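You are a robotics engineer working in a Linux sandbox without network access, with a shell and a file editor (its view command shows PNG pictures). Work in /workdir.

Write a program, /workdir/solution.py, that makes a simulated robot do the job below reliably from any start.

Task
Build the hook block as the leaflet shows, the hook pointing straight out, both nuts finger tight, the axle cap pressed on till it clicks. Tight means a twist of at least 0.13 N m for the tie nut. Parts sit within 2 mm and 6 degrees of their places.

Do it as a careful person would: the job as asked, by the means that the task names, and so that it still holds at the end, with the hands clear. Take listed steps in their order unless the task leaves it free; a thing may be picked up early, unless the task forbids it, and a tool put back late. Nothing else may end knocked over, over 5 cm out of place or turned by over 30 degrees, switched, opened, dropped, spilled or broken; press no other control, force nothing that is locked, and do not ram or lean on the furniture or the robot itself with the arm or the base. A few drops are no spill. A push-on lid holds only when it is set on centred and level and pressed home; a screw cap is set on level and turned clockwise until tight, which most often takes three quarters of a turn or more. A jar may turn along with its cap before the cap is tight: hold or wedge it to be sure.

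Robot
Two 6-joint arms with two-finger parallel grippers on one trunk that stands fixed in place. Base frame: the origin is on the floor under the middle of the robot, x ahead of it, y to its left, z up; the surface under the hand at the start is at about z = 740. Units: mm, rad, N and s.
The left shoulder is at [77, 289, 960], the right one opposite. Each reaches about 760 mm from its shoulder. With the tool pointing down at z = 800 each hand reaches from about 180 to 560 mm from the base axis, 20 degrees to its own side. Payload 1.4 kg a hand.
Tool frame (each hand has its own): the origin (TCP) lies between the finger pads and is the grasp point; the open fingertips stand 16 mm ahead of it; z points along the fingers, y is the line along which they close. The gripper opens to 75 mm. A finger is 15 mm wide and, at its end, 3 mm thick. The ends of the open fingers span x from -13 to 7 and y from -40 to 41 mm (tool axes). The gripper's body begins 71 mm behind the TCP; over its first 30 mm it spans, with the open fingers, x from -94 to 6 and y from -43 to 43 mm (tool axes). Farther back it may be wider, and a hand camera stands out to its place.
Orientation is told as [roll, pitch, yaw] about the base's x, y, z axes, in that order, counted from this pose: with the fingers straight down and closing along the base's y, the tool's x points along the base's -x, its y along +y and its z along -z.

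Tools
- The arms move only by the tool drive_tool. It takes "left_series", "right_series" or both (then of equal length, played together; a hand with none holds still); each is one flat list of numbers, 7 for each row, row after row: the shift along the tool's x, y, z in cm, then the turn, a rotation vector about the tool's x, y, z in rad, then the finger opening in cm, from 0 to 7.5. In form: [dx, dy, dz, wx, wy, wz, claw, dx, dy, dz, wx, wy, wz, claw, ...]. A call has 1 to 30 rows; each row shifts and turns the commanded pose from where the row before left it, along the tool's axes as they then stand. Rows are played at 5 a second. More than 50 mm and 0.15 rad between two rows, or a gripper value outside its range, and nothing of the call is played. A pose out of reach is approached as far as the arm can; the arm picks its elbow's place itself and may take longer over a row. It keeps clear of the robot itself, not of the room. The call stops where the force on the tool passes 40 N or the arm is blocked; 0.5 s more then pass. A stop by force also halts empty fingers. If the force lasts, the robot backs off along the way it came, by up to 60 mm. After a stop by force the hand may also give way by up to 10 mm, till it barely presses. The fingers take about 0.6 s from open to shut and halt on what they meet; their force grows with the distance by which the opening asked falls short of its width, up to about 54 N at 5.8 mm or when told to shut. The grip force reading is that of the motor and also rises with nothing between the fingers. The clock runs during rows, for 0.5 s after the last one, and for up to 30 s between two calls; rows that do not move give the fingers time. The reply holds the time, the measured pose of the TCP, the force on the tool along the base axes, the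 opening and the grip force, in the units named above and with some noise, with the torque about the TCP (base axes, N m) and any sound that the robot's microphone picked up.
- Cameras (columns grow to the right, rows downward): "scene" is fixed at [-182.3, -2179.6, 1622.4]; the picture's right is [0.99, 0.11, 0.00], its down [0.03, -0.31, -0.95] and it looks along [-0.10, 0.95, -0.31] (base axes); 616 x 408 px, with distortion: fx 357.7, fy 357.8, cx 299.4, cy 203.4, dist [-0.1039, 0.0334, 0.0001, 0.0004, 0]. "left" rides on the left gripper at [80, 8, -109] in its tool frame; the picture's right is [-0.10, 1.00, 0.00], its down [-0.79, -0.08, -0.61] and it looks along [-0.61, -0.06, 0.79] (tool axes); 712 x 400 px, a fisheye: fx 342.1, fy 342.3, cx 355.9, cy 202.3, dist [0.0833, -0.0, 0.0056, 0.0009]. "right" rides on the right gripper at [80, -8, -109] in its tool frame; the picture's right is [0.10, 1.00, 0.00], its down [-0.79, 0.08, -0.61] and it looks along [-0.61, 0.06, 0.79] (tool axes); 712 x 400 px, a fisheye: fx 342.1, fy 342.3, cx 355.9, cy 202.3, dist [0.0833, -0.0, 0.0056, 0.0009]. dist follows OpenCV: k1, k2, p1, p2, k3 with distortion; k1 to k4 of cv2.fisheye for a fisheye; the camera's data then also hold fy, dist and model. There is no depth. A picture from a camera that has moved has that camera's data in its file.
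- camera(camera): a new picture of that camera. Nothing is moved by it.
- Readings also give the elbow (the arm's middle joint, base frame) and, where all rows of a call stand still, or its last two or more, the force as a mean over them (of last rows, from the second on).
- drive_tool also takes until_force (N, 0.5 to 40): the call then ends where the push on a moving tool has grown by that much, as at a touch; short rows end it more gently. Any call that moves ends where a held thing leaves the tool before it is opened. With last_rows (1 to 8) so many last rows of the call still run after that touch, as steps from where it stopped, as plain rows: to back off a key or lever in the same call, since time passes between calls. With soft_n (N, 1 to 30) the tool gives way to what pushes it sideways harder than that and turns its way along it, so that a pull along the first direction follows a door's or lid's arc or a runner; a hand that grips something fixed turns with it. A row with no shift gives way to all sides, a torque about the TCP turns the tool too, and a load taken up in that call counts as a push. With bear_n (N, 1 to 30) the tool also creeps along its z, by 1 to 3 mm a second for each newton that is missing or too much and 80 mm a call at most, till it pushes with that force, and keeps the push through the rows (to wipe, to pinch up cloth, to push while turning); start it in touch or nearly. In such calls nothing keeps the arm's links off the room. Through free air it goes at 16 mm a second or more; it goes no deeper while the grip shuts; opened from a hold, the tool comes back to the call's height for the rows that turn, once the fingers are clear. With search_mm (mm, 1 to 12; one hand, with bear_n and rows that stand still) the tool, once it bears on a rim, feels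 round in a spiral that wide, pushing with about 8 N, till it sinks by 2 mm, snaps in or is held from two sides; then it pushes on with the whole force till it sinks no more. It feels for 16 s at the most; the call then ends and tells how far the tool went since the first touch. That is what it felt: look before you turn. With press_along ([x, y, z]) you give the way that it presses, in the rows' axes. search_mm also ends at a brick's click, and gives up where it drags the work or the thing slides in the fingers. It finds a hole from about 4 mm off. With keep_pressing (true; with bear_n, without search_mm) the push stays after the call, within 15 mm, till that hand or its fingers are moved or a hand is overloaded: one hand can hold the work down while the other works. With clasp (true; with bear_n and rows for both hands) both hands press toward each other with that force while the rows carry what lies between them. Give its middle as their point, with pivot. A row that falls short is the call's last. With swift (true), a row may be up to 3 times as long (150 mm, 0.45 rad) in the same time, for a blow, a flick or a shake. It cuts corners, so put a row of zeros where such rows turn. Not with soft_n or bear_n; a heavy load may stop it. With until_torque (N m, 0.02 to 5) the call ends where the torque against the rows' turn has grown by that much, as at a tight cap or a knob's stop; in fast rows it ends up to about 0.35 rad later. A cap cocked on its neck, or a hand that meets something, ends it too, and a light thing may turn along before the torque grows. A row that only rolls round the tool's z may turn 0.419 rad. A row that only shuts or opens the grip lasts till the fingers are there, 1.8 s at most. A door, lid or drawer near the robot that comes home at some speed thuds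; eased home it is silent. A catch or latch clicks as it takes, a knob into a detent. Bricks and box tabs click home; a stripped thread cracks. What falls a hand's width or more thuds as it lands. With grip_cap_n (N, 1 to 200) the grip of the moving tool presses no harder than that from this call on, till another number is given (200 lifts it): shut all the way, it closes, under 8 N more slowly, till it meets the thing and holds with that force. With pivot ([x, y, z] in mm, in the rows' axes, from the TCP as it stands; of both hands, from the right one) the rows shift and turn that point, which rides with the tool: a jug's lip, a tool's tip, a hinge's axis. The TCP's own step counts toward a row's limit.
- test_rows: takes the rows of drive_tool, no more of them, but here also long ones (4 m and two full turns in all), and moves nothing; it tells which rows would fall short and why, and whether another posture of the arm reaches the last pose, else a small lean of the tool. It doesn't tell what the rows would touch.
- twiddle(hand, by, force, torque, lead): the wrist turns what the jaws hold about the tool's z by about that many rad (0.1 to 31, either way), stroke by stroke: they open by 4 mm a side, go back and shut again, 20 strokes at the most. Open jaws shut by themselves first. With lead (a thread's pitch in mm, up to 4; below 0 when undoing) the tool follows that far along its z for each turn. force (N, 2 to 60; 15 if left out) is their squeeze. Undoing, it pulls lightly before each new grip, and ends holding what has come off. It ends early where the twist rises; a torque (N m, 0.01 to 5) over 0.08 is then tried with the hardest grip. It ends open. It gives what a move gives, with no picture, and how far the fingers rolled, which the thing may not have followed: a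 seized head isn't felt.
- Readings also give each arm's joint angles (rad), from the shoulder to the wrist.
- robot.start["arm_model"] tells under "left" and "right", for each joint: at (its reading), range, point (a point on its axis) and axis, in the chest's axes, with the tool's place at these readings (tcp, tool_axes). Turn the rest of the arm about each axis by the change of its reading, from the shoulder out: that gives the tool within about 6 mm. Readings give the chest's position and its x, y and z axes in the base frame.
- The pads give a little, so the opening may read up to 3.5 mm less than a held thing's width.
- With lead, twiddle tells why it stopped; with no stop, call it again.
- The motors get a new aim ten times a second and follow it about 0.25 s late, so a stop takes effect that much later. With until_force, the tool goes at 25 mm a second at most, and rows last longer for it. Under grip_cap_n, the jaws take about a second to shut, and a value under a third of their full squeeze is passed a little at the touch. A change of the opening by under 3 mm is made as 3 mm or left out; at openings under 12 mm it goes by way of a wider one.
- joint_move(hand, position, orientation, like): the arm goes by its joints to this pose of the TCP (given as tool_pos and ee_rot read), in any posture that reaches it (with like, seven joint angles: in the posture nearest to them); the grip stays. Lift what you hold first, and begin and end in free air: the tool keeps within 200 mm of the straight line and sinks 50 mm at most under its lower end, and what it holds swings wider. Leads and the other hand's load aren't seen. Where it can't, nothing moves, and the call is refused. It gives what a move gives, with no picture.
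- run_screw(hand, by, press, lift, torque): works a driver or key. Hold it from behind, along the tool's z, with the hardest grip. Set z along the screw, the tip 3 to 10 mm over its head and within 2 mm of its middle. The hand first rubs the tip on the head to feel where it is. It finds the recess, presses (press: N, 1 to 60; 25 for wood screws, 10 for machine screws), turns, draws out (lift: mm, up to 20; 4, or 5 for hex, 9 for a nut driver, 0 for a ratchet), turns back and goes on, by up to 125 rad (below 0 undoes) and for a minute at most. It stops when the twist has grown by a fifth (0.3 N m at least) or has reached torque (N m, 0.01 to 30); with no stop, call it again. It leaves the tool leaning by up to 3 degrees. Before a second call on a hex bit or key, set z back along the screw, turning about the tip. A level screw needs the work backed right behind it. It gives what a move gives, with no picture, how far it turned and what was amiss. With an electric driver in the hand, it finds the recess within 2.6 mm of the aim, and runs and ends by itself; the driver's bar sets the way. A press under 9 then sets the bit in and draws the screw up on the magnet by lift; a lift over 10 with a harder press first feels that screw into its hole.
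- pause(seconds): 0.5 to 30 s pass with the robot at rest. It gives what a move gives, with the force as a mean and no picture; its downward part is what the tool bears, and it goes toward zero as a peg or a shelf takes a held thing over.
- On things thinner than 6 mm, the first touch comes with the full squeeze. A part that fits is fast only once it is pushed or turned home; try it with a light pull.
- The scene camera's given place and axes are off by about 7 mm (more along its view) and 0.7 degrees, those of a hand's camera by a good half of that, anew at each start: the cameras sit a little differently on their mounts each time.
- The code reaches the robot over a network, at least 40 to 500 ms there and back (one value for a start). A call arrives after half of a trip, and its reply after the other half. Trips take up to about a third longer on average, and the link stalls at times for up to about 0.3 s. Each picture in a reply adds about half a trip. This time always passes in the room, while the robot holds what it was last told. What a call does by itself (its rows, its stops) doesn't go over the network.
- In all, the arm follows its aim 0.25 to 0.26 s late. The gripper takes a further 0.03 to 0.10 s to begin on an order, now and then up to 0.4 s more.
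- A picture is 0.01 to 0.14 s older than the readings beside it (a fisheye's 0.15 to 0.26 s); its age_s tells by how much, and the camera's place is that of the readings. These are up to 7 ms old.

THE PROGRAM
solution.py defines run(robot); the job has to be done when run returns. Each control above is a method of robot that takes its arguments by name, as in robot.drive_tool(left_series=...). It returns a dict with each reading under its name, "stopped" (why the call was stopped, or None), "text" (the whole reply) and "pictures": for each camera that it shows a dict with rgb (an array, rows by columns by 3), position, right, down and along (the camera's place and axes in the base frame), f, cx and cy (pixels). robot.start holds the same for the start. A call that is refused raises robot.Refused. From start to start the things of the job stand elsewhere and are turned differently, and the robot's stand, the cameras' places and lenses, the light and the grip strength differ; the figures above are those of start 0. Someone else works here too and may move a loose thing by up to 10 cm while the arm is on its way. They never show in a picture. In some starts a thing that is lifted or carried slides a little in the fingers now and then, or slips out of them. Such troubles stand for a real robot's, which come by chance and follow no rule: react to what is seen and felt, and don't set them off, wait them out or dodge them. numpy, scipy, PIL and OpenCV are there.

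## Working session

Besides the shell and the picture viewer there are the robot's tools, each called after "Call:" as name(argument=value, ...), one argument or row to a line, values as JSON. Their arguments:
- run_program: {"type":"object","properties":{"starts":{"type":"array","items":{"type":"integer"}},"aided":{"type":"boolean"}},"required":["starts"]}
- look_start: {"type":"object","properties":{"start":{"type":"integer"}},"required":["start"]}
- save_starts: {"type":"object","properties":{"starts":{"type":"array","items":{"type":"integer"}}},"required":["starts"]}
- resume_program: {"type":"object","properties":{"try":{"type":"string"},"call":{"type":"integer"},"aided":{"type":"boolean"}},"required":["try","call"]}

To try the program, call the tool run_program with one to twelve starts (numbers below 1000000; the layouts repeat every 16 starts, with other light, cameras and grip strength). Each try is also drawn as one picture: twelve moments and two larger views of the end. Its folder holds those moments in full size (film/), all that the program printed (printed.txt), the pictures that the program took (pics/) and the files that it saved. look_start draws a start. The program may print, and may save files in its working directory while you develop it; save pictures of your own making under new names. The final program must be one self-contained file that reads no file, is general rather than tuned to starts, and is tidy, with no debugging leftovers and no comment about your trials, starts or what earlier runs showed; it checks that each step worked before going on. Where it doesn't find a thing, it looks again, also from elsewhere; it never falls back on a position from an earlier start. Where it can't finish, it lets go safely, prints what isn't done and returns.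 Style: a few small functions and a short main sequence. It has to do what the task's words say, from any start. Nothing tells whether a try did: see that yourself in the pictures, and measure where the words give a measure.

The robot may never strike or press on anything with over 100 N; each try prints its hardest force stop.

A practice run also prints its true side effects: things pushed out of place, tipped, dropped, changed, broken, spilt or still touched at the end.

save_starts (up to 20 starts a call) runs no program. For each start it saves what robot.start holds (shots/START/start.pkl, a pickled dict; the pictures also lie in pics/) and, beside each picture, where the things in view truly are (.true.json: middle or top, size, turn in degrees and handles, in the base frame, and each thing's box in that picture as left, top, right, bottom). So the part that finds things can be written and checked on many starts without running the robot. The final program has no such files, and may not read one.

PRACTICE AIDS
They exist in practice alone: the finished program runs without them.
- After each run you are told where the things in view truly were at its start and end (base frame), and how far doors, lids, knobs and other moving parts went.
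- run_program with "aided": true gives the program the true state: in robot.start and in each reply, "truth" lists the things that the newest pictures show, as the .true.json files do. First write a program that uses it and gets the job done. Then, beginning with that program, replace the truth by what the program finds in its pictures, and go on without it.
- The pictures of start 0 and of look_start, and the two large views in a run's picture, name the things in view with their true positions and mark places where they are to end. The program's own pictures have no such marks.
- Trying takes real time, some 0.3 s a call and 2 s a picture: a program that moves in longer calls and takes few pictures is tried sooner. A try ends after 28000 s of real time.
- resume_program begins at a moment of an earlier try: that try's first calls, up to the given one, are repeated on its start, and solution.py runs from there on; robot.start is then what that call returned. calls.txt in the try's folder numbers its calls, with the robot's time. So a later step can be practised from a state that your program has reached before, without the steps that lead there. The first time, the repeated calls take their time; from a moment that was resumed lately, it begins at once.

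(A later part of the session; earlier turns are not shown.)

```bash
cd /workdir; cat src/h_plan.py src/i_bench.py
```

```text
# ---------------------------------------------------------------- planning

TABLE = (pose((0, 0, -52)), 2000, 2000, 0, 50)
HOVER = 55.0
RELAY = 6.0
WRIST, CAMERA = (-44, 0, -200, 1), (80, 0, -109, 1)


@functools.cache
def hand_points(openings):
    """Points on the underside of the hand, with the fingers at these openings."""
    slices = finger_slices()
    layers = [a + (b - a) * share for a, b in zip(slices, slices[1:]) for share in (0, .25, .5, .75)]
    finger = np.vstack([np.linspace(layer[k], layer[k + 2], int((layer[2, 0] - layer[0, 0]) / 10) + 2)
                        for layer in layers for k in (0, 1)])
    body = itertools.product(range(-94, 7, 10), range(-45, 46, 10), [-55])
    back = [(x, y, z) for x, z in ((-94, -100), (-130, -130), (-130, -200)) for y in (-45, 0, 45)]
    camera = [(x, y, z) for x, z in ((60, -92), (73, -94), (86, -98), (94, -112), (102, -126), (102, -145))
              for y in range(-26, 27, 13)]
    return np.vstack([(finger + (0, opening / 2, 0)) * (1, side, 1) for opening in openings for side in (1, -1)]
                     + [*body, *back, *camera])


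def crowding(tools, openings, solids):
    """A cost for how near the hand is to the solids at each tool pose; endless where it would hit one."""
    cost = np.zeros(len(tools))
    for solid in solids:
        close = np.flatnonzero(distance_to(solid, tools[:, :3, 3]) < 150)
        for near in np.array_split(close, len(close) // 200 + 1):
            points = hand_points(openings) @ tools[near, :3, :3].swapaxes(1, 2) + tools[near, None, :3, 3] + (0, 0, 3)
            room = distance_to(solid, points).min(1)
            cost[near] += np.where(room < 1.5, np.inf, 2 * np.exp(-room / 4))
    return cost


def blindness(tools, solids):
    """A cost for the tool poses on the way to which the camera would not see past the solids."""
    sight = np.linspace(tools @ (0, 0, TIP - 5, 1), raised(tools, 40) @ CAMERA, 20)[3:, ..., :3]
    return 4 * np.any([distance_to(solid, sight).min(0) < 6 for solid in solids], axis=0)


def strain(arm, tools):
    """A cost for how awkward each tool pose, and one above it, is for the arm; endless out of reach."""
    poses = np.array([tools, raised(tools, 35)])
    q, reached = arm.solve(poses)
    spare = np.minimum(q - arm.range[:, 0], arm.range[:, 1] - q)
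    cost = (np.exp(-spare / .1).sum(-1) + np.exp((.9 - q[..., 2]) / .2) + np.exp((q[..., 2] - 2.6) / .08)).mean(0)
    for point, nearest in (WRIST, 265), (CAMERA, 178):
        cost += np.exp((nearest - (inv(arm.base) @ tools @ point)[:, 0]) / 15)
    cost += sum(10 * np.exp(-norm(q[0] - bad, axis=1) / .4) for bad in arm.failed)
    reached = reached.all(0)
    for frames in *(inv(arm.base) @ poses[:, reached]), *arm.chain(q[:, reached])[0]:
        cost[reached] += crowding(frames, (OPEN,), [BEAM])
    return np.where(reached, cost + 5 * (1 + tools[:, 2, 2]) + 5 * abs(tools[:, 2, 1]), np.inf)


def rate(arm, kind, poses, solids, held=False):
    """The cost of holding a part at each of these poses with each of its grips, or as it is held now."""
    grips, widths = (inv(arm.held)[None], [arm.span]) if held else (kind.grips, kind.widths)
    tools = poses.reshape(-1, 1, 4, 4) @ grips
    near = norm(tools[..., :3, 3] - carry(arm.base, arm.points[1]), axis=2) < 800
    cost = np.where(near & (tools[..., 2, 2] < -.4) & (abs(tools[..., 2, 1]) < .6), 0., np.inf)
    if np.isfinite(cost).any():
        cost[cost == 0] = strain(arm, tools[cost == 0])
    for k, width in enumerate(widths):
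        possible = np.isfinite(cost[:, k])
        if possible.any():
            cost[possible, k] += crowding(tools[possible, k], (width - 2, width + kind.spare), [TABLE, *solids])
    return cost.reshape(poses.shape[:-2] + (-1,))


@dataclasses.dataclass
class Seat:
    """A part's place in the block, and the height at which it enters its shaft or hole."""
    kind: Kind
    y: float
    z: float
    mouth: float

    def pose(self):
        return pose((0, self.y, self.z))

    def holds(self, part):
        """Whether a part sits as deep and as level as it should; nuts and the cap are only set on."""
        slack = 3 if self.kind in (NUT, CAP) else 1
        return part.T[2, 3] < self.z + 1.7 * slack and norm(part.T[:2, 2]) < .06 * slack

    def releases(self):
        """The poses at which the part can be let go, and a cost for how far it then slides."""
        heights = np.unique(np.maximum(self.mouth - np.array([7, 15, 28, 42, 70]), self.z))
        poses = np.concatenate([raised(self.pose(), z - self.z) @ self.kind.alike for z in heights])
        return poses, (poses[:, 2, 3] - self.z) / 25


@dataclasses.dataclass
class Move:
    """An arm takes a part, with its tool at part.T @ reach, and carries it by a grip to a goal."""
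    cost: float
    arm: Arm
    part: Part
    reach: np.ndarray
    grip: int
    goal: np.ndarray
    seats: bool


def free_places(bench, kind, middle):
    """Poses in which a part can be set down on the table, the nearest to a point first, each with its like poses."""
    grid = np.mgrid[-160:180:40, -340:350:40, 0:1].reshape(3, -1).T
    grid = grid[norm(grid[:, :2] - middle[:2], axis=1).argsort()]
    turns = np.concatenate([kind.turned(way)[::2] for way in kind.stands])
    poses = (np.array([pose(place) for place in grid])[:, None] @ turns).reshape(-1, 4, 4)
    points = np.vstack([carry(T, rectangle(x, y, 0, z, ANY, 12)[:, :3]) for T, x, y, _, top in kind.bodies for z in (0, top)])
    points = (points @ poses[:, :3, :3].swapaxes(1, 2) + poses[:, None, :3, 3]) * (1, 1, 0)
    room = np.min([distance_to(solid, points + (0, 0, solid[0][2, 3])).min(1) for solid in bench.solids()], axis=0)
    inland = View.sample(bench.inland, (points - GROUND[0, 0])[..., 1::-1] / CELL).min(1)
    return poses[(room > 12) & (inland > 20)][:min(18 * len(turns), 3000 // len(kind.alike)), None] @ kind.alike


def relays(bench, kind, puts):
    """Free places, and for each arm the cost of setting a part down there with each grip and going on from there."""
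    places = free_places(bench, kind, carry(bench.arms[0].base, (380, 0, 0)))
    rates = {arm: rate(arm, kind, places, bench.solids()) for arm in bench.arms}
    carrying = {arm: puts[arm].min(0) for arm in bench.arms}
    for _ in range(3):
        onward = RELAY + np.min([(rates[arm].min(1) + carrying[arm]).min(1) for arm in bench.arms], axis=0)
        costs = {arm: (rates[arm] + onward[:, None, None]).reshape(-1, len(kind.grips)) for arm in bench.arms}
        carrying = {arm: np.minimum(carrying[arm], costs[arm].min(0)) for arm in bench.arms}
    return places.reshape(-1, 4, 4), costs


def plan(bench, seat):
    """The best next move towards filling a seat: straight there, or to a free place for a better grip."""
    kind, (goals, slides) = seat.kind, seat.releases()
    unsure = np.where(kind.exact, 70 * (1 + kind.grips[:, 2, 2]) ** 2, np.inf)
    puts = {arm: rate(arm, kind, goals, bench.solids(kind)) + slides[:, None] + unsure for arm in bench.arms}
    parts = [part for part in bench.loose if part.kind is kind and part.score > SURE * bool(bench.known(kind))]
    askew = (norm(kind.holds[:, :2, 2], axis=1, keepdims=True) / .15) ** 3
    takes = {(arm, part): rate(arm, kind, part.T @ kind.holds, bench.solids(part)) + bench.awkward(arm, part) + askew
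             + blindness(part.T @ kind.holds[:, None] @ kind.grips, bench.block()) + 6 * ~kind.exact
             for arm in bench.arms for part in parts}

    def moves(goals, costs, seats):
        for (arm, part), take in takes.items():
            take = np.where((askew > .01) & seats, np.inf, take)
            total = take.min(0) + costs[arm]
            goal, grip = np.unravel_index(total.argmin(), total.shape)
            reach = kind.holds[take[:, grip].argmin()] @ kind.grips[grip]
            yield Move(total.min(), arm, part, reach, grip, goals[goal], seats)

    best = min(moves(goals, puts, True), key=lambda move: move.cost)
    if best.cost > RELAY + 2 + min(take.min() for take in takes.values()):
        best = min(best, *moves(*relays(bench, kind, puts), False), key=lambda move: move.cost)
    return best


def handiest(bench, costs_for, name):
    """Makes way for the arm with the least of some costs. Returns it and the index of that cost."""
    costs = {arm: costs_for(arm) + .3 * (arm is not bench.busy) for arm in bench.arms}
    arm = min(costs, key=lambda arm: costs[arm].min())
    if not np.isfinite(costs[arm].min()):
        raise Trouble(f'{name} is out of reach')
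    return bench.use(arm), costs[arm].argmin()


def best_goal(bench, arm, goals, costs=0):
    """The goal that is the easiest to reach, as the part now lies in the fingers."""
    costs = costs + rate(arm, arm.kind, goals, bench.solids(), held=True)[:, 0]
    if not np.isfinite(costs.min()):
        raise Trouble(f'the {arm.kind.name} lies badly in the fingers')
    return goals[costs.argmin()]
# ---------------------------------------------------------------- the bench

class Bench:
    """The two arms and what is known of the things on the table."""

    def __init__(self, robot):
        self.arms = [Arm(robot, 'right'), Arm(robot, 'left')]
        self.busy = self.arms[1]
        self.fixtures, self.built, self.loose, self.doubted, self.inland = [], [], [], [], None

    def survey(self):
        views = [view for arm in self.arms for view in calibrate(self.use(arm))]
        self.fixtures, self.inland = find_leaflet(views), find_table(views)
        self.notice(views)
        self.fixtures += find_rests(views, self.solids())
        self.fixtures += [(raised(part.T, -part.T[2, 3]), 16, 75, 2, 13) for part in self.loose
                          if part.kind is CHEEK and part.T[2, 3] > 8]

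    def use(self, arm):
        """Moves the other arm out of the way."""
        if self.busy is not arm:
            self.busy.park()
            self.busy = arm
        return arm

    def block(self, without=None):
        return JIG_SOLIDS + [solid for part in self.built if part is not without for solid in part.solids()]

    def solids(self, without=None):
        """Everything on the table, but for a part or a kind of parts."""
        others = [part for part in self.loose if without not in (part, part.kind)]
        return self.block(without) + self.fixtures + [solid for part in others for solid in part.solids()]

    def awkward(self, arm, part):
        """A cost for taking this part now: washers that lie on things go first, then parts close to the block."""
        raised_washers = [other for other in self.loose if other.kind is WASHER and other.T[2, 3] > 3]
        if part.kind is WASHER:
            cost = 5 * (len(raised_washers) > 0) * (part not in raised_washers)
        else:
            cost = sum(20 * (distance_to(part.solids()[0], other.T[:3, 3]) < 19) for other in raised_washers)
        return cost + .3 * (arm is not self.busy) + min(3, norm(part.T[:2, 3] - (60, AXLE)) / 50)

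    def notice(self, views, lost=None):
        """Brings the list of loose parts up to date. Sightings at doubted places count for less."""
        solids = self.block() + self.fixtures[:1]
        placed = [Part(CHEEK, pose((0, 0, 8))), *self.built]
        found = [part for part in find_parts(views, solids, lost, (True, vacant(JIG_SOLIDS + self.fixtures)))
                 if not part.sunken() and not any(map(part.same_as, placed))]
        for part in found:
            part.score *= .7 ** sum(map(part.same_as, self.doubted))
        kept = [part for part in self.loose if not any(map(part.same_as, found)) and not gone(part, views, solids)]
        ranked = sorted(found + kept, key=lambda part: -part.score)
        self.loose = [part for kind in KINDS for part in [part for part in ranked if part.kind is kind][:self.left(kind)]]

    def doubt(self, part):
        """Forgets a part that is not there or cannot be reached."""
        self.loose = [other for other in self.loose if other is not part]
        self.doubted.append(part)

    def left(self, kind):
        return kind.count - sum(part.kind is kind for part in self.built)

    def known(self, kind, least=SURE):
        return sum(part.kind is kind and part.score > least for part in self.loose)

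    def search(self, kind):
        """Looks over the table, from ever new places, until all parts of this kind are known, or at least one."""
        for lift, yaw in (0, 0), (-60, .9), (-60, -.9):
            for arm in sorted(self.arms, key=lambda arm: arm is not self.busy):
                if self.known(kind) == self.left(kind):
                    return
                self.notice([self.use(arm).look() for _ in tour(self.use(arm), lift, yaw)], kind)
            if self.known(kind):
                return
        if not self.known(kind, 0):
            raise Trouble(f'no {kind.name} was found')
```

```bash
cd /workdir; cat src/j_handling.py src/k_fastening.py src/y_steps.py src/z_main.py
```

```text
# ---------------------------------------------------------------- handling

def locate(bench, arm, part, search):
    """Corrects a part's pose from a close look, unless something hides it."""
    seen = match(arm.look(), part, spread(max(.015, part.look.wobble / 2), .1, 5, 2.5), bench.solids(), search, .65)
    if seen.score > .25:
        part.T = seen.T
    elif in_sight(seen.view, part, bench.block()):
        bench.doubt(part)
        raise Trouble(f'the {part.kind.name} is no longer in its place')


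def reach_for(bench, arm, move):
    """Brings the open fingers round a part. Returns whether they stand on what it lies on."""
    arm.opening = OPEN
    arm.travel(raised(move.part.T @ move.reach, HOVER))
    locate(bench, arm, move.part, 16)
    arm.go(raised(move.part.T @ move.reach, 26), 2)
    locate(bench, arm, move.part, 6)
    arm.opening, tool = arm.span + move.part.kind.spare, move.part.T @ move.reach
    arm.go(raised(tool, 22))
    below = carry(raised(tool, -5), [(x, side * (arm.span / 2 + 2), TIP) for x in (-6, 4) for side in (1, -1)])
    standing = min(distance_to(solid, below).min() for solid in [TABLE, *bench.solids()]) < 0
    arm.drive([arm.as_read(raised(tool, 3 * standing))], 6)
    if standing:
        arm.press(3)
    return standing


def take(bench, move):
    """Grips a part, measures how it lies in the fingers and lifts it."""
    arm, part, kind = bench.use(move.arm), move.part, move.part.kind
    arm.span, arm.grip = kind.widths[move.grip], kind.grips[move.grip]
    bench.loose.remove(part)
    standing = reach_for(bench, arm, move)
    tool = part.T @ move.reach
    if norm(gap(arm.tool(), tool)[3:]) < 8:
        arm.jaws(0, kind.force)
    arm.kind = kind
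    if not arm.holds():
        let_go(arm)
        raise Trouble(f'the fingers missed the {kind.name}')
    offset = gap(arm.tool(), tool)[3:]
    flush = standing and abs(offset[2]) < 4 and abs(part.T[2, 2]) > .98
    guess = arm.tool() @ pose(offset * (1, 1, not flush) @ tool[:3, :3] * (1, 0, 1)) @ inv(arm.grip)
    T, arm.match, _ = arm.look().fit(kind.outline, guess, spread(.025, .04, 2.2, .35 if flush else 1.3), search=10)
    arm.held = arm.taken = inv(arm.tool()) @ (T if arm.match > .25 else guess)
    arm.lift(30)
    if not arm.holds():
        raise Trouble(f'the {kind.name} left the fingers')


def watch(bench, arm, most=.19):
    """Looks at the jig and at the held part, which may have sunk or swung a little. Returns whether it is seen."""
    if not arm.holds():
        raise Trouble(f'the {arm.kind.name} left the fingers')
    view, outline, sway = arm.look(), arm.kind.outline, arm.kind.sway
    arm.learn(view, arm.q, bench.block() + arm.kind.solids(arm.load()))
    tool, pads = view.T @ inv(arm.mount), pose((0, 0, TIP - 4))
    lever = np.eye(6)
    lever[3:, :3] = np.cross(np.eye(3), (tool @ arm.taken - tool @ pads)[:3, 3]).T
    firm = lever @ spread(sway, .04, .15 + 5 * sway, .6) @ lever.T
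    loose = lever @ spread(sway, .04, arm.kind.play, 3) @ lever.T
    T, seen, _ = view.fit(outline, tool @ arm.taken, firm, start=tool @ arm.held)
    swings = [pads @ pose(turn=k * sway * axis) @ inv(pads) for axis in np.eye(3)[:2] for k in range(-4, 5)]
    slid, better, _ = max((view.fit(outline, tool @ swing @ arm.taken, loose, search=22) for swing in swings),
                          key=lambda fit: fit[1])
    if better > max(.3, seen + (.08 if seen < .8 * arm.match else .2)):
        T, seen, arm.taken = slid, better, inv(tool) @ slid
    if seen < max(.2, .45 * arm.match):
        return False
    arm.held = inv(tool) @ T
    if norm(rotvec(arm.grip @ arm.held)) > most:
        raise Trouble(f'the {arm.kind.name} lies badly in the fingers')
    return True


def align(bench, arm, goal):
    """Brings the held part to a pose."""
    for tries in range(8):
        watch(bench, arm)
        miss = gap(arm.load(), goal)
        if norm(miss[3:5]) < .45 + .15 * tries and abs(miss[5]) < 2.5 and norm(miss[:3]) < .02 + .004 * tries:
            return
        arm.go(goal @ inv(arm.held), .4)


def let_go(arm):
    arm.jaws(arm.span + arm.kind.spare)
    arm.kind = None
    arm.rise()


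def set_down(bench, arm, wish=None):
    """Puts the held part down on a free place, the one wished for or else the easiest. The table sets it straight."""
    arm.held = inv(arm.grip)
    places = free_places(bench, arm.kind, arm.load()[:3, 3]).reshape(-1, 4, 4) if wish is None else wish[None]
    place = raised(best_goal(bench, arm, raised(places, 6), -RELAY * places[:, 2, 2]), -6)
    arm.travel(raised(place, 45) @ arm.grip)
    arm.drive([arm.as_read(raised(place, 6) @ arm.grip)], 8)
    arm.press(3)
    bench.loose.append(Part(arm.kind, place, .5))
    let_go(arm)


def enter(bench, arm, seat):
    """Lowers the held part onto its shaft or into its hole. Returns whether it is in."""
    for radius, depth in (.7, arm.load()[2, 3] - seat.mouth + 3), (1.3, 0):
        arm.stir(radius, depth)
        arm.shift((0, 0, -4 if depth else -2), 2)
        seen, T = watch(bench, arm, .4), arm.load()
        if not seen or T[2, 2] < .96 or norm(T[:2, 3] - (0, seat.y)) > 5:
            return False
        if T[2, 3] < seat.mouth - 4.6:
            return True
    arm.gauge(seat.mouth - .2)
    return False


def sound(bench, arm, seat):
    """Stands the held part beside its hole for a moment, to learn just how it lies in the fingers."""
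    spot = pose((0, seat.y - 16, seat.mouth))
    arm.travel(raised(spot, 20) @ inv(arm.held))
    watch(bench, arm)
    arm.go(raised(spot, 6) @ inv(arm.held), 1.5)
    arm.press(3, 12)
    watch(bench, arm)
    arm.gauge(seat.mouth)
    arm.lift(30)


def insert(bench, arm, seat):
    """Takes the held part to its seat, lowers it as far as the fingers can follow and lets go.

    Distances along the camera's line of sight are the least sure, so further tries aim a little off along it.
    """
    if seat.kind is CROSSHEAD:
        sound(bench, arm, seat)
    for bias in 0, -.7, .9, -1.6:
        goal = best_goal(bench, arm, *seat.releases())
        ahead = unit((goal @ inv(arm.held))[:3, 0] * (1, 1, 0))
        entry = pose(bias * ahead) @ raised(goal, seat.mouth - goal[2, 3])
        arm.travel(raised(entry, 20) @ inv(arm.held))
        align(bench, arm, raised(entry, 3.5))
        if enter(bench, arm, seat):
            arm.shift((0, 0, min(0, goal[2, 3] - arm.load()[2, 3])), 5, until_force=15)
            if goal[2, 3] < seat.z + 1:
                arm.press(3)
            return let_go(arm)
        arm.rise()
    raise Trouble(f'the {seat.kind.name} did not go on')


def recover(bench):
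    """After trouble, sets down what the hand still holds. Returns whether the hand has lost a part."""
    arm = bench.busy
    arm.rise()
    if arm.holds():
        try:
            set_down(bench, arm)
        except Trouble:
            if arm.holds():
                raise
    lost, arm.kind = arm.kind is not None, None
    return lost


# ---------------------------------------------------------------- checking a seat

LEANS = [np.eye(4)] + [pose(turn=lean * T[:3, 0]) for T in ROUND[::3] for lean in (.14, .28)]


def on_shaft(view, seat, solids):
    """The part on a seat's shaft, at the height and with the lean that fit best."""
    kind, leaning = seat.kind, seat.kind in (WASHER, SHEAVE, CHEEK)
    turns = LEANS if leaning else {NUT: ROUND[:4], CROSSHEAD: ROUND[range(-6, 7)]}.get(kind, ROUND[:1])
    heights = np.arange(0, seat.mouth - seat.z + 2, 3.6)
    poses = np.array([raised(seat.pose(), z) @ turn for z in heights for turn in turns])
    likely = colour_match(view, kind.looks[0], poses, solids) - poses[:, 2, 3] / 500 + (poses[:, 2, 3] < seat.z + 12)
    doubt = spread(.06 if leaning else .01, .15, 1 if kind is SHEAVE else .25, 3)
    tries = [match(view, Part(kind, poses[k]), doubt, solids, 0) for k in np.argsort(-likely)[:4 * len(turns) + 24]]
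    return max(tries, key=lambda part: part.score + .06 * seat.holds(part))


def inspect(bench, seat):
    """Looks at a seat, from other sides too if need be. Returns the part there, home or not, or else None."""
    arm = bench.busy
    arm.opening = OPEN
    for yaw in 0, .8, -.8:
        arm.travel(arm.drawn_in(hand_pose(0, seat.y, 140, yaw, .15) @ pose((15, 0, 0)))[0])
        view = arm.look()
        arm.learn(view, arm.q, bench.block() + seat.kind.solids(seat.pose()))
        part = on_shaft(view, seat, bench.block())
        if part.score > .27:
            return part
    return None


def touch(bench, part, seat, opening):
    """Sets the fingertips, opened so far along its lean, on the top of a part in the block. Returns the arm."""
    lean, top = part.T[:3, 2] * (1, 1, 0), part.T[2, 3] + part.kind.top
    grips = np.array([grip(top + 4 + norm(lean) * opening / 2, tilt) for tilt in TILTS])
    tools = (pose((0, seat.y, 0)) @ ROUND[:, None] @ grips).reshape(-1, 4, 4)
    others = [solid for solid in bench.solids(part) if solid[0][2, 3] + solid[4] > top + 4]
    room = crowding(raised(tools, -12), (opening,), others) + 25 * norm(np.cross(tools[:, :3, 1], lean), axis=1)
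    arm, best = handiest(bench, lambda arm: strain(arm, tools) + room, f'the top of the {part.kind.name}')
    tool, arm.opening = tools[best], opening
    arm.travel(raised(tool, max(20, STUD_TOP + TIP + 8 - tool[2, 3])))
    arm.learn(arm.look(), arm.q, bench.block() + part.solids())
    arm.go(tool, 1)
    arm.press(4, 12)
    return arm


def settle(bench, seat):
    """Checks that a part is on its seat, and pushes it home if it sticks. Returns it, or None if it is not there."""
    for force in 20, 26, 30, 30, None:
        part = inspect(bench, seat)
        if part is None or seat.holds(part):
            return part
        if force:
            arm = touch(bench, part, seat, min(44, 1.6 * part.kind.bodies[0][1]))
            arm.press(force / 2, 10)
            arm.press(force, 10)
            arm.rise()
    raise Trouble(f'the {seat.kind.name} sticks above its seat')
# ---------------------------------------------------------------- nuts and cap

PITCH = 1.75
TWIST = .25


def plan_stroke(bench, nut):
    """The arm, the tool's first pose on the nut and the angle of the best clockwise stroke."""
    options = []
    for arm in bench.arms:
        costs = rate(arm, NUT, nut.T @ ROUND[::2], bench.solids(nut)) + (arm is not bench.busy)
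        for flats in 1, 2, 3:
            worst = np.max([np.roll(costs, k, 0) for k in range(2 * flats + 1)], axis=0)[::2]
            flat, grip = np.unravel_index(worst.argmin(), worst.shape)
            reach = raised(NUT.alike[flat] @ NUT.grips[grip], 2.5)
            options.append((worst.min() - 3 * np.log(flats), arm, reach, flats * np.pi / 3))
    cost, *stroke = min(options, key=lambda option: option[0])
    if not np.isfinite(cost):
        raise Trouble('a nut is out of reach')
    return stroke


def straddle(bench, arm, nut, reach, lead):
    """Sets the open fingers round a nut and corrects its pose. Returns how far they fell short at first."""
    arm.opening, goal = 36, arm.as_read(nut.T @ reach)
    if norm(gap(arm.reading, goal)[3:]) > 20:
        arm.travel(raised(nut.T @ reach, 20))
        arm.go(nut.T @ reach, 1)
    else:
        halfway = nut.T @ spin(arm.sign * (arm.q - arm.solve(nut.T @ reach)[0])[5] / 2) @ reach
        arm.drive([arm.as_read(halfway), nudged(goal, lead)], 85, swift=True)
    short, view = gap(arm.reading, goal), arm.look()
    arm.learn(view, arm.q, bench.block())
    T, edges, _ = view.fit(NUT.outline, nut.T, spread(.02, .15, .7, 1), search=4)
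    if edges > .25:
        nut.T = nudged(nut.T, gap(nut.T, T) * (0, 0, 1, 0, 0, 1))
    if norm(gap(arm.tool(), nut.T @ reach) * (15, 15, 15, 1, 1, .6)) > 1.8:
        arm.go(nut.T @ reach, 1.2)
    return short


def twist(arm, nut, angle, pace):
    """Grips the nut and turns it clockwise till it resists. Returns by how much it turned."""
    axis, first, arm.opening = nut.T[:3, 3], arm.tool(), 0
    way = arm.as_read(np.array([pose(axis - (0, 0, PITCH * turn / (2 * np.pi))) @ spin(-turn) @ pose(-axis) @ first
                                for turn in np.linspace(0, angle, int(angle / pace) + 2)]))
    arm.drive(pose((arm.reading - way[0])[:3, 3]) @ way, 120, 1, swift=pace > .15, until_torque=TWIST, grip_cap_n=32)
    turned = -rotvec(arm.tool() @ inv(first) @ spin(angle / 2))[2] + angle / 2
    nut.T = raised(nut.T, -PITCH * turned / (2 * np.pi)) @ spin(-turned)
    return turned


def tighten(bench, nut):
    """Runs a nut down its stud, stroke by stroke, till it sits on the cheek and withstands two fresh strokes."""
    lead, stalls = np.zeros(6), 0
    for _ in range(70):
        arm, reach, angle = plan_stroke(bench, nut)
        lead = (.9 * lead + .6 * straddle(bench, bench.use(arm), nut, reach, lead)).clip(-3, 3)
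        left = nut.T[2, 3] - BLOCK_TOP
        if left > 8.5:
            arm.jaws(0, 32)
            arm.press(3)
        turned = twist(arm, nut, angle, .25 if left > 2.2 else .1)
        if arm.width < 15:
            raise Trouble('a nut is no longer on its stud')
        stalls = stalls + 1 if arm.reply['stopped'] and turned < .35 and left < 1.8 else 0
        arm.jaws(36)
        if stalls == 2:
            return arm.rise()
    raise Trouble('a nut did not get tight')


def snap_on(bench, cap, seat):
    """Presses on the cap with shut fingers, ever harder, till it clicks."""
    arm = touch(bench, cap, seat, 0)
    for force in 8, 14, 20, 26, 30:
        arm.press(force, 10)
        if any(hand.clicked for hand in bench.arms):
            return arm.rise()
    raise Trouble('the axle cap did not click')


def straighten(bench, seat):
    """Checks that the hook points straight out, and swings it there if it does not."""
    bench.built = [part for part in bench.built if part.kind is not CROSSHEAD]
    for _ in range(4):
        hook = inspect(bench, seat)
        if hook is None:
            break
        if abs(rotvec(hook.T)[2]) < .055:
            return
        way = np.array([seat.pose() @ spin(yaw) for yaw in np.linspace(rotvec(hook.T)[2], 0, 8)])
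        arm, grip = handiest(bench, lambda arm: rate(arm, HOOK_END, way, bench.solids()).max(0), 'the hook')
        tools, arm.opening = way @ HOOK_END.grips[grip], OPEN
        arm.travel(raised(tools[0], 30))
        arm.go(tools[0], 1)
        arm.jaws(0, 15)
        arm.drive(arm.as_read(tools[1:]), 10)
        arm.jaws(OPEN)
        arm.rise()
    raise Trouble('the hook was not seen to point straight out')


# ---------------------------------------------------------------- the job

SEATS = [Seat(WASHER, AXLE, 16, AXLE_TOP), Seat(BUSH, AXLE, 19, AXLE_TOP), Seat(SHEAVE, AXLE, 19, AXLE_TOP),
         Seat(WASHER, AXLE, 35, AXLE_TOP), Seat(BUSH, AXLE, 38, AXLE_TOP), Seat(SHEAVE, AXLE, 38, AXLE_TOP),
         Seat(WASHER, AXLE, 54, AXLE_TOP), *(Seat(SPACER, y, 16, STUD_TOP) for y in STUDS),
         Seat(CROSSHEAD, HOOK_HOLE, 8.5, CHEEK_TOP), Seat(CHEEK, 0, 58, STUD_TOP),
         *(Seat(NUT, y, 76, STUD_TOP) for y in STUDS), Seat(CAP, AXLE, 67.5, AXLE_TOP)]


def fetch(bench, seat):
    """Takes a part to its seat, or a step nearer. Returns whether it may now be there."""
    move = plan(bench, seat)
    if not np.isfinite(move.cost):
        bench.doubt(move.part)
        return False
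    try:
        take(bench, move)
        if move.seats:
            insert(bench, move.arm, seat)
        else:
            set_down(bench, move.arm, move.goal)
        return move.seats
    except Trouble:
        move.arm.failed.append(move.arm.q)
        return recover(bench)


def fill(bench, seat):
    """Fetches parts for a seat till one is seen to sit there. Returns it."""
    for _ in range(12):
        bench.search(seat.kind)
        part = fetch(bench, seat) and settle(bench, seat)
        if part:
            return part
    raise Trouble(f'the {seat.kind.name} could not be put in its place')


def build(bench, seat):
    """One step of the leaflet."""
    for arm in bench.arms:
        arm.failed, arm.clicked = [], False
    part = fill(bench, seat)
    part.T = seat.pose() @ spin(rotvec(part.T)[2])
    bench.built.append(part)
    if seat.kind is NUT:
        tighten(bench, part)
    if seat.kind is CAP:
        snap_on(bench, part, seat)


def withdraw(bench):
    """Sets down what the hand may still hold, and takes the hand clear of the work."""
    arm = bench.busy
    if arm.kind is None:
        arm.jaws(max(arm.opening, arm.width + 14) if arm.width < 60 else OPEN)
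    with contextlib.suppress(Trouble):
        recover(bench)
    if arm.holds():
        for _ in range(3):
            arm.press(3, 30)
        let_go(arm)
    with contextlib.suppress(Trouble):
        arm.park()


def run(robot):
    bench, left = Bench(robot), list(SEATS)
    try:
        bench.survey()
        while left:
            build(bench, left[0])
            left.pop(0)
        straighten(bench, next(seat for seat in SEATS if seat.kind is CROSSHEAD))
        print('The hook block is built.')
    except (Trouble, robot.Refused) as trouble:
        print(f'Stopped: {trouble}. Not done:', ', '.join([seat.kind.name for seat in left] + ['hook straight out']))
    withdraw(bench)
```

```bash
cd /workdir; cat dev/x7.py dev/devlib.py dev/hdr.py dev/summ.sh dev/step.sh dev/mk.sh dev/show.py dev/t_at.py dev/sub.py; ls runs | tail -15
```

```text
def run(robot):
    robot=Spy(robot)
    try:
        if RESUME: b=load_bench(robot,*RESUME); robot.n=int(open(f'/workdir/runs/{RESUME[0]}/trace.txt').read().split(f'CHECKPOINT {RESUME[1]} call ')[1].split()[0])
        else: b=Bench(robot); b.survey(); tr('LOOSE',[(p.kind.name,*p.T[:3,3].round().tolist(),round(float(p.score),2)) for p in b.loose])
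        save(b,len(b.built))
        for k,seat in list(enumerate(SEATS))[len(b.built):]:
            STEP[0]=seat.kind.name; tr('STEP',k,seat.kind.name,rss())
            build(b,seat); save(b,k+1)
        STEP[0]='crosshead'; tr('STEP 14 hook'); straighten(b,SEATS[9]); print('DONE')
    except Exception as e: print('FAILED',repr(e)); tr(traceback.format_exc()[-600:])
    try: withdraw(b)
    except Exception: traceback.print_exc()
    tr('cpu',time.process_time(),rss()); dump()
# ---- dev only
import sys, pickle, os, time, traceback, base64
np.set_printoptions(linewidth=200,suppress=True,precision=2)
DEG=np.array([57.3,57.3,57.3,1,1,1])
LOG=[]
class Spy:
    def __init__(s,robot): s.r=robot; s.start=robot.start; s.Refused=robot.Refused; s.n=0; s.truth=robot.start.get('truth'); s.npic=0
    def __getattr__(s,name):
        f=getattr(s.r,name)
        def call(**kw):
            rep=f(**kw); s.n+=1
            if 'truth' in rep: s.truth=rep['truth']
            if name=='camera': s.npic+=1
            if any('leant' in k for k in rep): tr('EVENT #%d'%s.n,[k for k in rep if 'leant' in k])
            if rep.get('heard') or 'left the tool' in str(rep.get('stopped')): tr('EVENT #%d'%s.n,rep.get('heard'),str(rep.get('stopped'))[:70])
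            LOG.append(('call',s.n,name,kw,{k:v for k,v in rep.items() if k!='pictures'}))
            return rep
        return call
_view=Arm.view
class Rec: pass
def _v(self,picture,tool,width):
    v=_view(self,picture,tool,width); r=v.rec=Rec(); r.picture=dict(picture,rgb=cv2.imencode('.png',picture['rgb'])[1])
    r.side=self.side; r.tool=tool; r.width=width; r.n=self.robot.n; r.truth=self.robot.truth; r.mount=self.mount; r.T0=v.T0=v.T.copy(); r.T=v.T; r.item=None; r.tag=sys._getframe(2).f_code.co_name+' '+STEP[0]
    VIEWS.append(r); return v
VIEWS=[]; Arm.view=_v
def dump(): pickle.dump((LOG,[r.__dict__ for r in VIEWS]),open('log.pkl','wb'))
def arm_state(a): return {k:v for k,v in a.__dict__.items() if k not in('robot','reply','kind')}
def true_of(robot,name,J):
    return [np.array(t['centre'])-J for t in robot.truth if t['name']==name]
def st(a,tag):
    r=a.reply; h=a.side
    print(tag,'tip',carry(a.tool(),(0,0,16)),'F',r[h+'_ft_force'],'M',r[h+'_wrist_torque'],'w',a.width,'g',r[h+'_finger_force'],(r['stopped'] or '')[28:90],r['time'],'#',a.robot.n)
def restore(robot,fn):
    arms=[]
    for s in pickle.load(open(fn,'rb')):
        a=Arm.__new__(Arm); a.__dict__.update(s); a.robot=robot; a.reply=robot.start
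        if a.side+'_tool_pos' in robot.start: a.take(robot.start)
        arms.append(a)
    return arms

STEP=['']; TR=open('trace.txt','w')
def tr(*a): print(*a,file=TR,flush=True)
def st(a,tag):
    r=a.reply; h=a.side
    tr(' ',tag,'#%d'%a.robot.n,'tip',carry(a.tool(),(0,0,16)).round(1),'load',a.load()[:3,3].round(1),'F',r[h+'_ft_force'],'w',a.width,(r['stopped'] or '')[28:90],r.get('heard',''))
def save(b,k):
    P=lambda L:[(KINDS.index(p.kind),p.T,p.score) for p in L]
    pickle.dump(([arm_state(a) for a in b.arms],b.arms.index(b.busy),b.fixtures,P(b.built),P(b.loose)),open(f'bench_{k}.pkl','wb')); tr('CHECKPOINT',k,'call',b.busy.robot.n)
def load_bench(robot,run,k):
    A,busy,F,B,L=pickle.load(open(f'/workdir/runs/{run}/bench_{k}.pkl','rb')); b=Bench.__new__(Bench); b.arms=[]
    for s in A:
        a=Arm.__new__(Arm); a.failed=[]; a.clicked=False; a.kind=None; a.hue=np.array([180.,150,113]); a.__dict__.update(s); a.robot=robot; a.reply=robot.start; b.arms.append(a)
        if a.side+'_tool_pos' in robot.start: a.take(robot.start)
    P=lambda L:[Part(KINDS[k],T,s) for k,T,s in L]
    b.doubted=[]; b.inland=np.float32(GROUND[...,0]+210); b.busy=b.arms[busy]; b.fixtures=F; b.built=P(B); b.loose=P(L); return b
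def wrap(owner,name,after):
    f=owner[name] if isinstance(owner,dict) else getattr(owner,name)
    def g(*a,**k):
        r=f(*a,**k); after(r,*a,**k); return r
    if isinstance(owner,dict): owner[name]=g
    else: setattr(owner,name,g)
G=globals(); JIG=[None]
def truths(robot,kind):
    for t in robot.truth or []:
        if t['name']=='studded cheek': JIG[0]=np.array([*t['centre'][:2],740.])
    if JIG[0] is None or not robot.truth: return []
    key=kind.name.split()[-1]
    return [(np.array(t['centre'])-JIG[0],t['tilt'],t['yaw']) for t in robot.truth if (t['name'].split()[-1]==key or t['name'].split()[0]==key in('crosshead','spacer')) and t['name']!='studded cheek']
def nearest_truth(robot,kind,T):
    c=carry(T,(-1.8,-40,28) if kind is CROSSHEAD else (0,0,kind.bodies[0][4]/2)); L=truths(robot,kind)
    if not L: return ''
    p,tilt,yaw=min(L,key=lambda t:norm(t[0]-c)); return 'true-est %s tilt %d/%.0f'%((p-c).round(1),tilt,np.degrees(np.arccos(T[2,2].clip(-1,1))))
for name in('shift','press','jaws','stir'): wrap(Arm,name,lambda r,a,*x,name=name,**k:st(a,name+str(np.round(x[0],1))))
wrap(Arm,'learn',lambda r,a,v,*x:setattr(v.rec,'T',v.T) or STEP[0] and setattr(a,'last','jig %.2f %s'%(r,gap(v.T0,v.T)[3:].round(1))))
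wrap(G,'plan',lambda m,b,s:tr(' plan',m.arm.side,'%.1f'%m.cost,'at',m.part.T[:3,3].round(),'tilts %.2f %.2f'%(np.arccos(-(m.part.T@m.reach)[2,2].clip(-1,1)),np.arccos(-(m.goal@m.part.kind.grips[m.grip])[2,2].clip(-1,1))),'goal',m.goal[:3,3].round(),'seats' if m.seats else 'RELAY'))
wrap(G,'locate',lambda r,b,a,p,s:(setattr(VIEWS[-1],'item',(KINDS.index(p.kind),p.T)),tr('  locate #%d'%a.robot.n,p.T[:3,3].round(1),nearest_truth(a.robot,p.kind,p.T))))
def _watched(ok,b,a,*x):
    T=a.load(); VIEWS[-1].item=(KINDS.index(a.kind),T); VIEWS[-1].tag=sys._getframe(2).f_code.co_name+' '+STEP[0]; slid=a.taken is not a.__dict__.get('was'); a.was=a.taken
    tr('  watch #%d'%a.robot.n,a.__dict__.pop('last',''),'at',T[:3,3].round(1),'lean',(T[:2,2]*57.3).round(1),'moved',(gap(a.first,a.held)*DEG).round().astype(int),'SLID' if slid else '','' if ok else 'UNSEEN',nearest_truth(a.robot,a.kind,T))
wrap(G,'watch',_watched)
def _took(r,b,m):
    a=m.arm; a.was=a.first=a.taken; v=VIEWS[-1]; T=v.tool@a.held; v.item=(KINDS.index(a.kind),T); v.grip=a.grip; v.held=a.held
    tr('  took #%d %.2f'%(v.n,a.match),'off',(gap(inv(a.grip),a.held)*DEG).round(1),'w',a.width,nearest_truth(a.robot,a.kind,T))
wrap(G,'take',_took)
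wrap(G,'inspect',lambda p,b,s:(setattr(VIEWS[-1],'item',(KINDS.index(p.kind),p.T)),tr('  inspect #%d %.2f'%(b.busy.robot.n,p.score),(p.T[:3,3]-s.pose()[:3,3]).round(1),'lean',(p.T[:2,2]*57.3).round(1),'yaw %.1f'%(rotvec(p.T)[2]*57.3),nearest_truth(b.busy.robot,p.kind,s.pose()))) if p else tr('  inspect NONE'))
wrap(G,'straddle',lambda r,b,a,n,reach,lead:tr('  straddle #%d'%a.robot.n,'short',(r*DEG).round(1),'miss',(gap(a.tool(),n.T@reach)*DEG).round(1),a.__dict__.pop('last',''),a.reply['time']))
wrap(G,'twist',lambda r,a,n,ang,pace:(setattr(VIEWS[-1],'item',(6,n.T@spin(r))),tr('  twist #%d %.2f/%.2f z %.1f'%(a.robot.n,r,ang,n.T[2,3]),a.side,'tilt %.2f'%np.arccos(-a.tool()[2,2].clip(-1,1)),'q6 %.2f'%a.q[5],a.reply[a.side+'_ft_force'],a.width,'STOP' if a.reply['stopped'] else '',nearest_truth(a.robot,NUT,n.T))))
wrap(Bench,'notice',lambda r,b,V,lost=None:STEP[0] and tr('  notice',len(V),[(*p.T[:3,3].round().tolist(),round(float(p.score),2),nearest_truth(b.busy.robot,p.kind,p.T)) for p in b.loose if p.kind.name==STEP[0]]))
def _ti(self,*a): Exception.__init__(self,*a); tr('TROUBLE',*a)
Trouble.__init__=_ti
import sys,pickle,glob,time; sys.path.insert(0,'/workdir/dev')
for f in sorted(glob.glob('/workdir/src/[a-y]_*.py')): exec(compile(open(f).read(),f,'exec'))
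from util import load,pics,sheet,camR
from base import ori
np.set_printoptions(linewidth=200,suppress=True,precision=2)
DEG=np.array([57.3,57.3,57.3,1,1,1])
def draw(view,items,crop=None,k=3,gamma=.8):
    """items: list of (T,outline or shape,colour)"""
    im=(255*(view.rgb.clip(0,255)/255)**gamma).astype('u1'); pts=[]
    for T,o,col in items:
        if callable(o): o=o(carry(inv(T),view.T[:3,3]))
        pts.append((view.project(carry(T,o[:,:3])),col))
    if crop is None: x0,y0,x1,y1=0,0,712,400
    elif np.isscalar(crop):
        m=(pts[0][0].min(0)+pts[0][0].max(0))/2; x0=int(np.clip(m[0]-crop,0,712-2*crop));y0=int(np.clip(m[1]-crop,0,400-2*crop));x1=x0+2*crop;y1=y0+2*crop
    else: x0,y0,x1,y1=crop
    im=cv2.resize(im[y0:y1,x0:x1],None,fx=k,fy=k,interpolation=cv2.INTER_CUBIC)
    for uv,col in pts:
        for u,v in uv:
            if abs(u)<2000 and abs(v)<2000: cv2.circle(im,(int(((u-x0+.5)*k-.5)*16),int(((v-y0+.5)*k-.5)*16)),14,col,-1,cv2.LINE_AA,4)
    return im
def getlog(run):
    LOG,VS=pickle.load(open(f'/workdir/runs/{run}/log.pkl','rb')); out=[]
    hue_of={s:np.median([wood_colour(dict(rgb=cv2.imdecode(d['picture']['rgb'],1))) for d in [d for d in VS if d['side']==s][:9]] or [np.ones(3)],axis=0) for s in('left','right')}
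    for d in VS:
        p=dict(d['picture']); p['rgb']=cv2.imdecode(p['rgb'],1)
        class A: mount=d['mount']; hue=hue_of[d['side']]
        v=Arm.view(A,p,d['T']@inv(d['mount']),d['width']); v.__dict__.update({k:d[k] for k in d if k not in('picture','T')}); v.picture=p; out.append(v)
    return LOG,out
def getviews(run,filt):
    LOG,VS=pickle.load(open(f'/workdir/runs/{run}/log.pkl','rb'))
    hue_of={s:np.median([wood_colour(dict(rgb=cv2.imdecode(d['picture']['rgb'],1))) for d in [d for d in VS if d['side']==s][:9]] or [np.ones(3)],axis=0) for s in('left','right')}
    for d in VS:
        if not filt(d): continue
        p=dict(d['picture']); p['rgb']=cv2.imdecode(p['rgb'],1)
        class A: mount=d['mount']; hue=hue_of[d['side']]
        v=Arm.view(A,p,d['T']@inv(d['mount']),d['width']); v.__dict__.update({k:d[k] for k in d if k not in('picture','T')}); yield v
def getbench(run,k):
    A,busy,F,B,L=pickle.load(open(f'/workdir/runs/{run}/bench_{k}.pkl','rb')); b=Bench.__new__(Bench); b.arms=[]
    for s in A:
        a=Arm.__new__(Arm); a.__dict__.update(s); a.failed=[]; a.kind=None; b.arms.append(a)
    P=lambda L:[Part(KINDS[k],T,s) for k,T,s in L]
    b.doubted=[]; b.inland=np.float32(GROUND[...,0]+210); b.busy=b.arms[busy]; b.fixtures=F; b.built=P(B); b.loose=P(L); return b
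#!/bin/sh
# summ.sh NNN : one compact line per step
cd /workdir; for r in runs/$1_start*; do echo "== $r"; python3 - $r <<'P'
import sys,re
out=''
for l in open(sys.argv[1]+'/trace.txt'):
    w=l.split()
    if not w: continue
    if w[0]=='STEP': out+=' | %s%s:'%(w[1],(w[2] if w[2]not in('drilled','axle') else w[3])[:3])
    elif w[0]=='plan': out+=' '+w[1][0].upper()+str(round(float(w[2])))+('' if w[-1]=='seats' else '-relay')
    elif w[0]=='inspect': out+=' i'+('NONE' if w[1]=='NONE' else w[2][1:]+'(%.0f)'%float(re.search(r'\[(.*?)\]',l)[1].split()[2]))
    elif w[0]=='TROUBLE': out+=' !!'+' '.join(w[1:])+'!!'
    elif w[0]=='EVENT': out+=' <'+re.sub(r"[', ]+",' ',' '.join(w[1:])).replace('None stopped in ','')[:110 if 'DROP' in l else 22]+'>'
    elif w[0]=='twist': out+='*' if 'STOP' in l else '.'
    elif w[0]=='notice': out+=' n'+w[1]
    elif w[0]=='cpu': out+=' '+l.strip()
    elif 'Error' in l: out+=' '+l.strip()
    elif w[0]=='watch': out+='s'*('SLID' in l)+'u'*('UNSEEN' in l)
    elif w[0].startswith('stir'): out+='@'
print(out)
P
done
#!/bin/sh
# step.sh RUN STEP [pattern]
awk -v k=$2 '/^STEP/{on=($2==k)} on' /workdir/runs/$1/trace.txt | grep -E "${3:-.}" | sed -E 's/ +/ /g; s/\[ /[/g; s/ \]/]/g' | cut -c1-${4:-170}
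#!/bin/sh
# mk.sh "dev/xN.py more.py" [run step]
cd /workdir; cat src/[a-y]_*.py dev/devlib.py $1 > solution.py
if [ -n "$2" ]; then echo "RESUME=('$2',$3)" >> solution.py; grep "CHECKPOINT $3 " runs/$2/trace.txt; else echo "RESUME=None" >> solution.py; fi
python3 -m py_compile solution.py
# show.py 'run,run' 'filter on t,n' [slice] [crop]
exec(open('/workdir/dev/hdr.py').read())
W=[]
for r in sys.argv[1].split(','):
    W+=[(r,v) for v in getviews(r,lambda d:eval(sys.argv[2],dict(t=d['tag'],n=d['n'],d=d,s=int(r.split('start')[1]))))]
if len(sys.argv)>3: W=eval('W['+sys.argv[3]+']')
c=int(sys.argv[4]) if len(sys.argv)>4 else 66; ims=[]
for r,v in W:
    it=getattr(v,'item',None)
    ims.append(draw(v,[(it[1],KINDS[it[0]].outline,(255,0,255))][:1 if len(sys.argv)<6 else 1],crop=c,k=396/2/c) if it and c else draw(v,[],crop=(156,0,556,400),k=.99))
sheet(ims,'tmp/a.png',4,labels=[f'{r[-2:]} {v.n} {v.tag}' for r,v in W])
# t_at.py "[(run,a,b,at,halfwidth_mm),...]" : crops round a true place from the nearest views
exec(open('/workdir/dev/hdr.py').read())
ims=[];lab=[]
for run,a,b,at,w in eval(sys.argv[1]):
    at=np.array(at,float); V=[v for v in getviews(run,lambda d:a<d['n']<b) if v.shows(at[None],JIG_SOLIDS[2:5])[0]]
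    V=sorted(V,key=lambda v:norm(v.T[:3,3]-at)); V=V[::max(1,len(V)//8)][:6]
    for v in V:
        u=v.project(at).round().astype(int); c=int(np.clip(342*w/norm(v.T[:3,3]-at),20,190))
        im=cv2.copyMakeBorder(v.rgb,c,c,c,c,0)[u[1]:u[1]+2*c,u[0]:u[0]+2*c]
        ims.append(cv2.resize(im,(260,260),interpolation=cv2.INTER_CUBIC)); lab.append('%s %d d%d'%(run[-2:],v.n,norm(v.T[:3,3]-at)))
    while len(ims)%6: ims.append(np.zeros((260,260,3),'u1')); lab.append('')
sheet(ims,'tmp/a.png',6,labels=lab)
def sub(f,a,b):
    f='/workdir/src/'+f+'.py' if '/' not in f else f
    s=open(f).read(); assert s.count(a)==1,(f,a,s.count(a)); open(f,'w').write(s.replace(a,b))
def between(f,a,z,b):
    f='/workdir/src/'+f+'.py' if '/' not in f else f
    s=open(f).read(); i=s.index(a); j=s.index(z,i) if z else len(s); open(f,'w').write(s[:i]+b+s[j:])
042_start73
042_start74
042_start75
043_start67
043_start69
043_start71
043_start72
043_start74
043_start76
043_start77
043_start78
043_start79
043_start83
043_start84
043_start98
```

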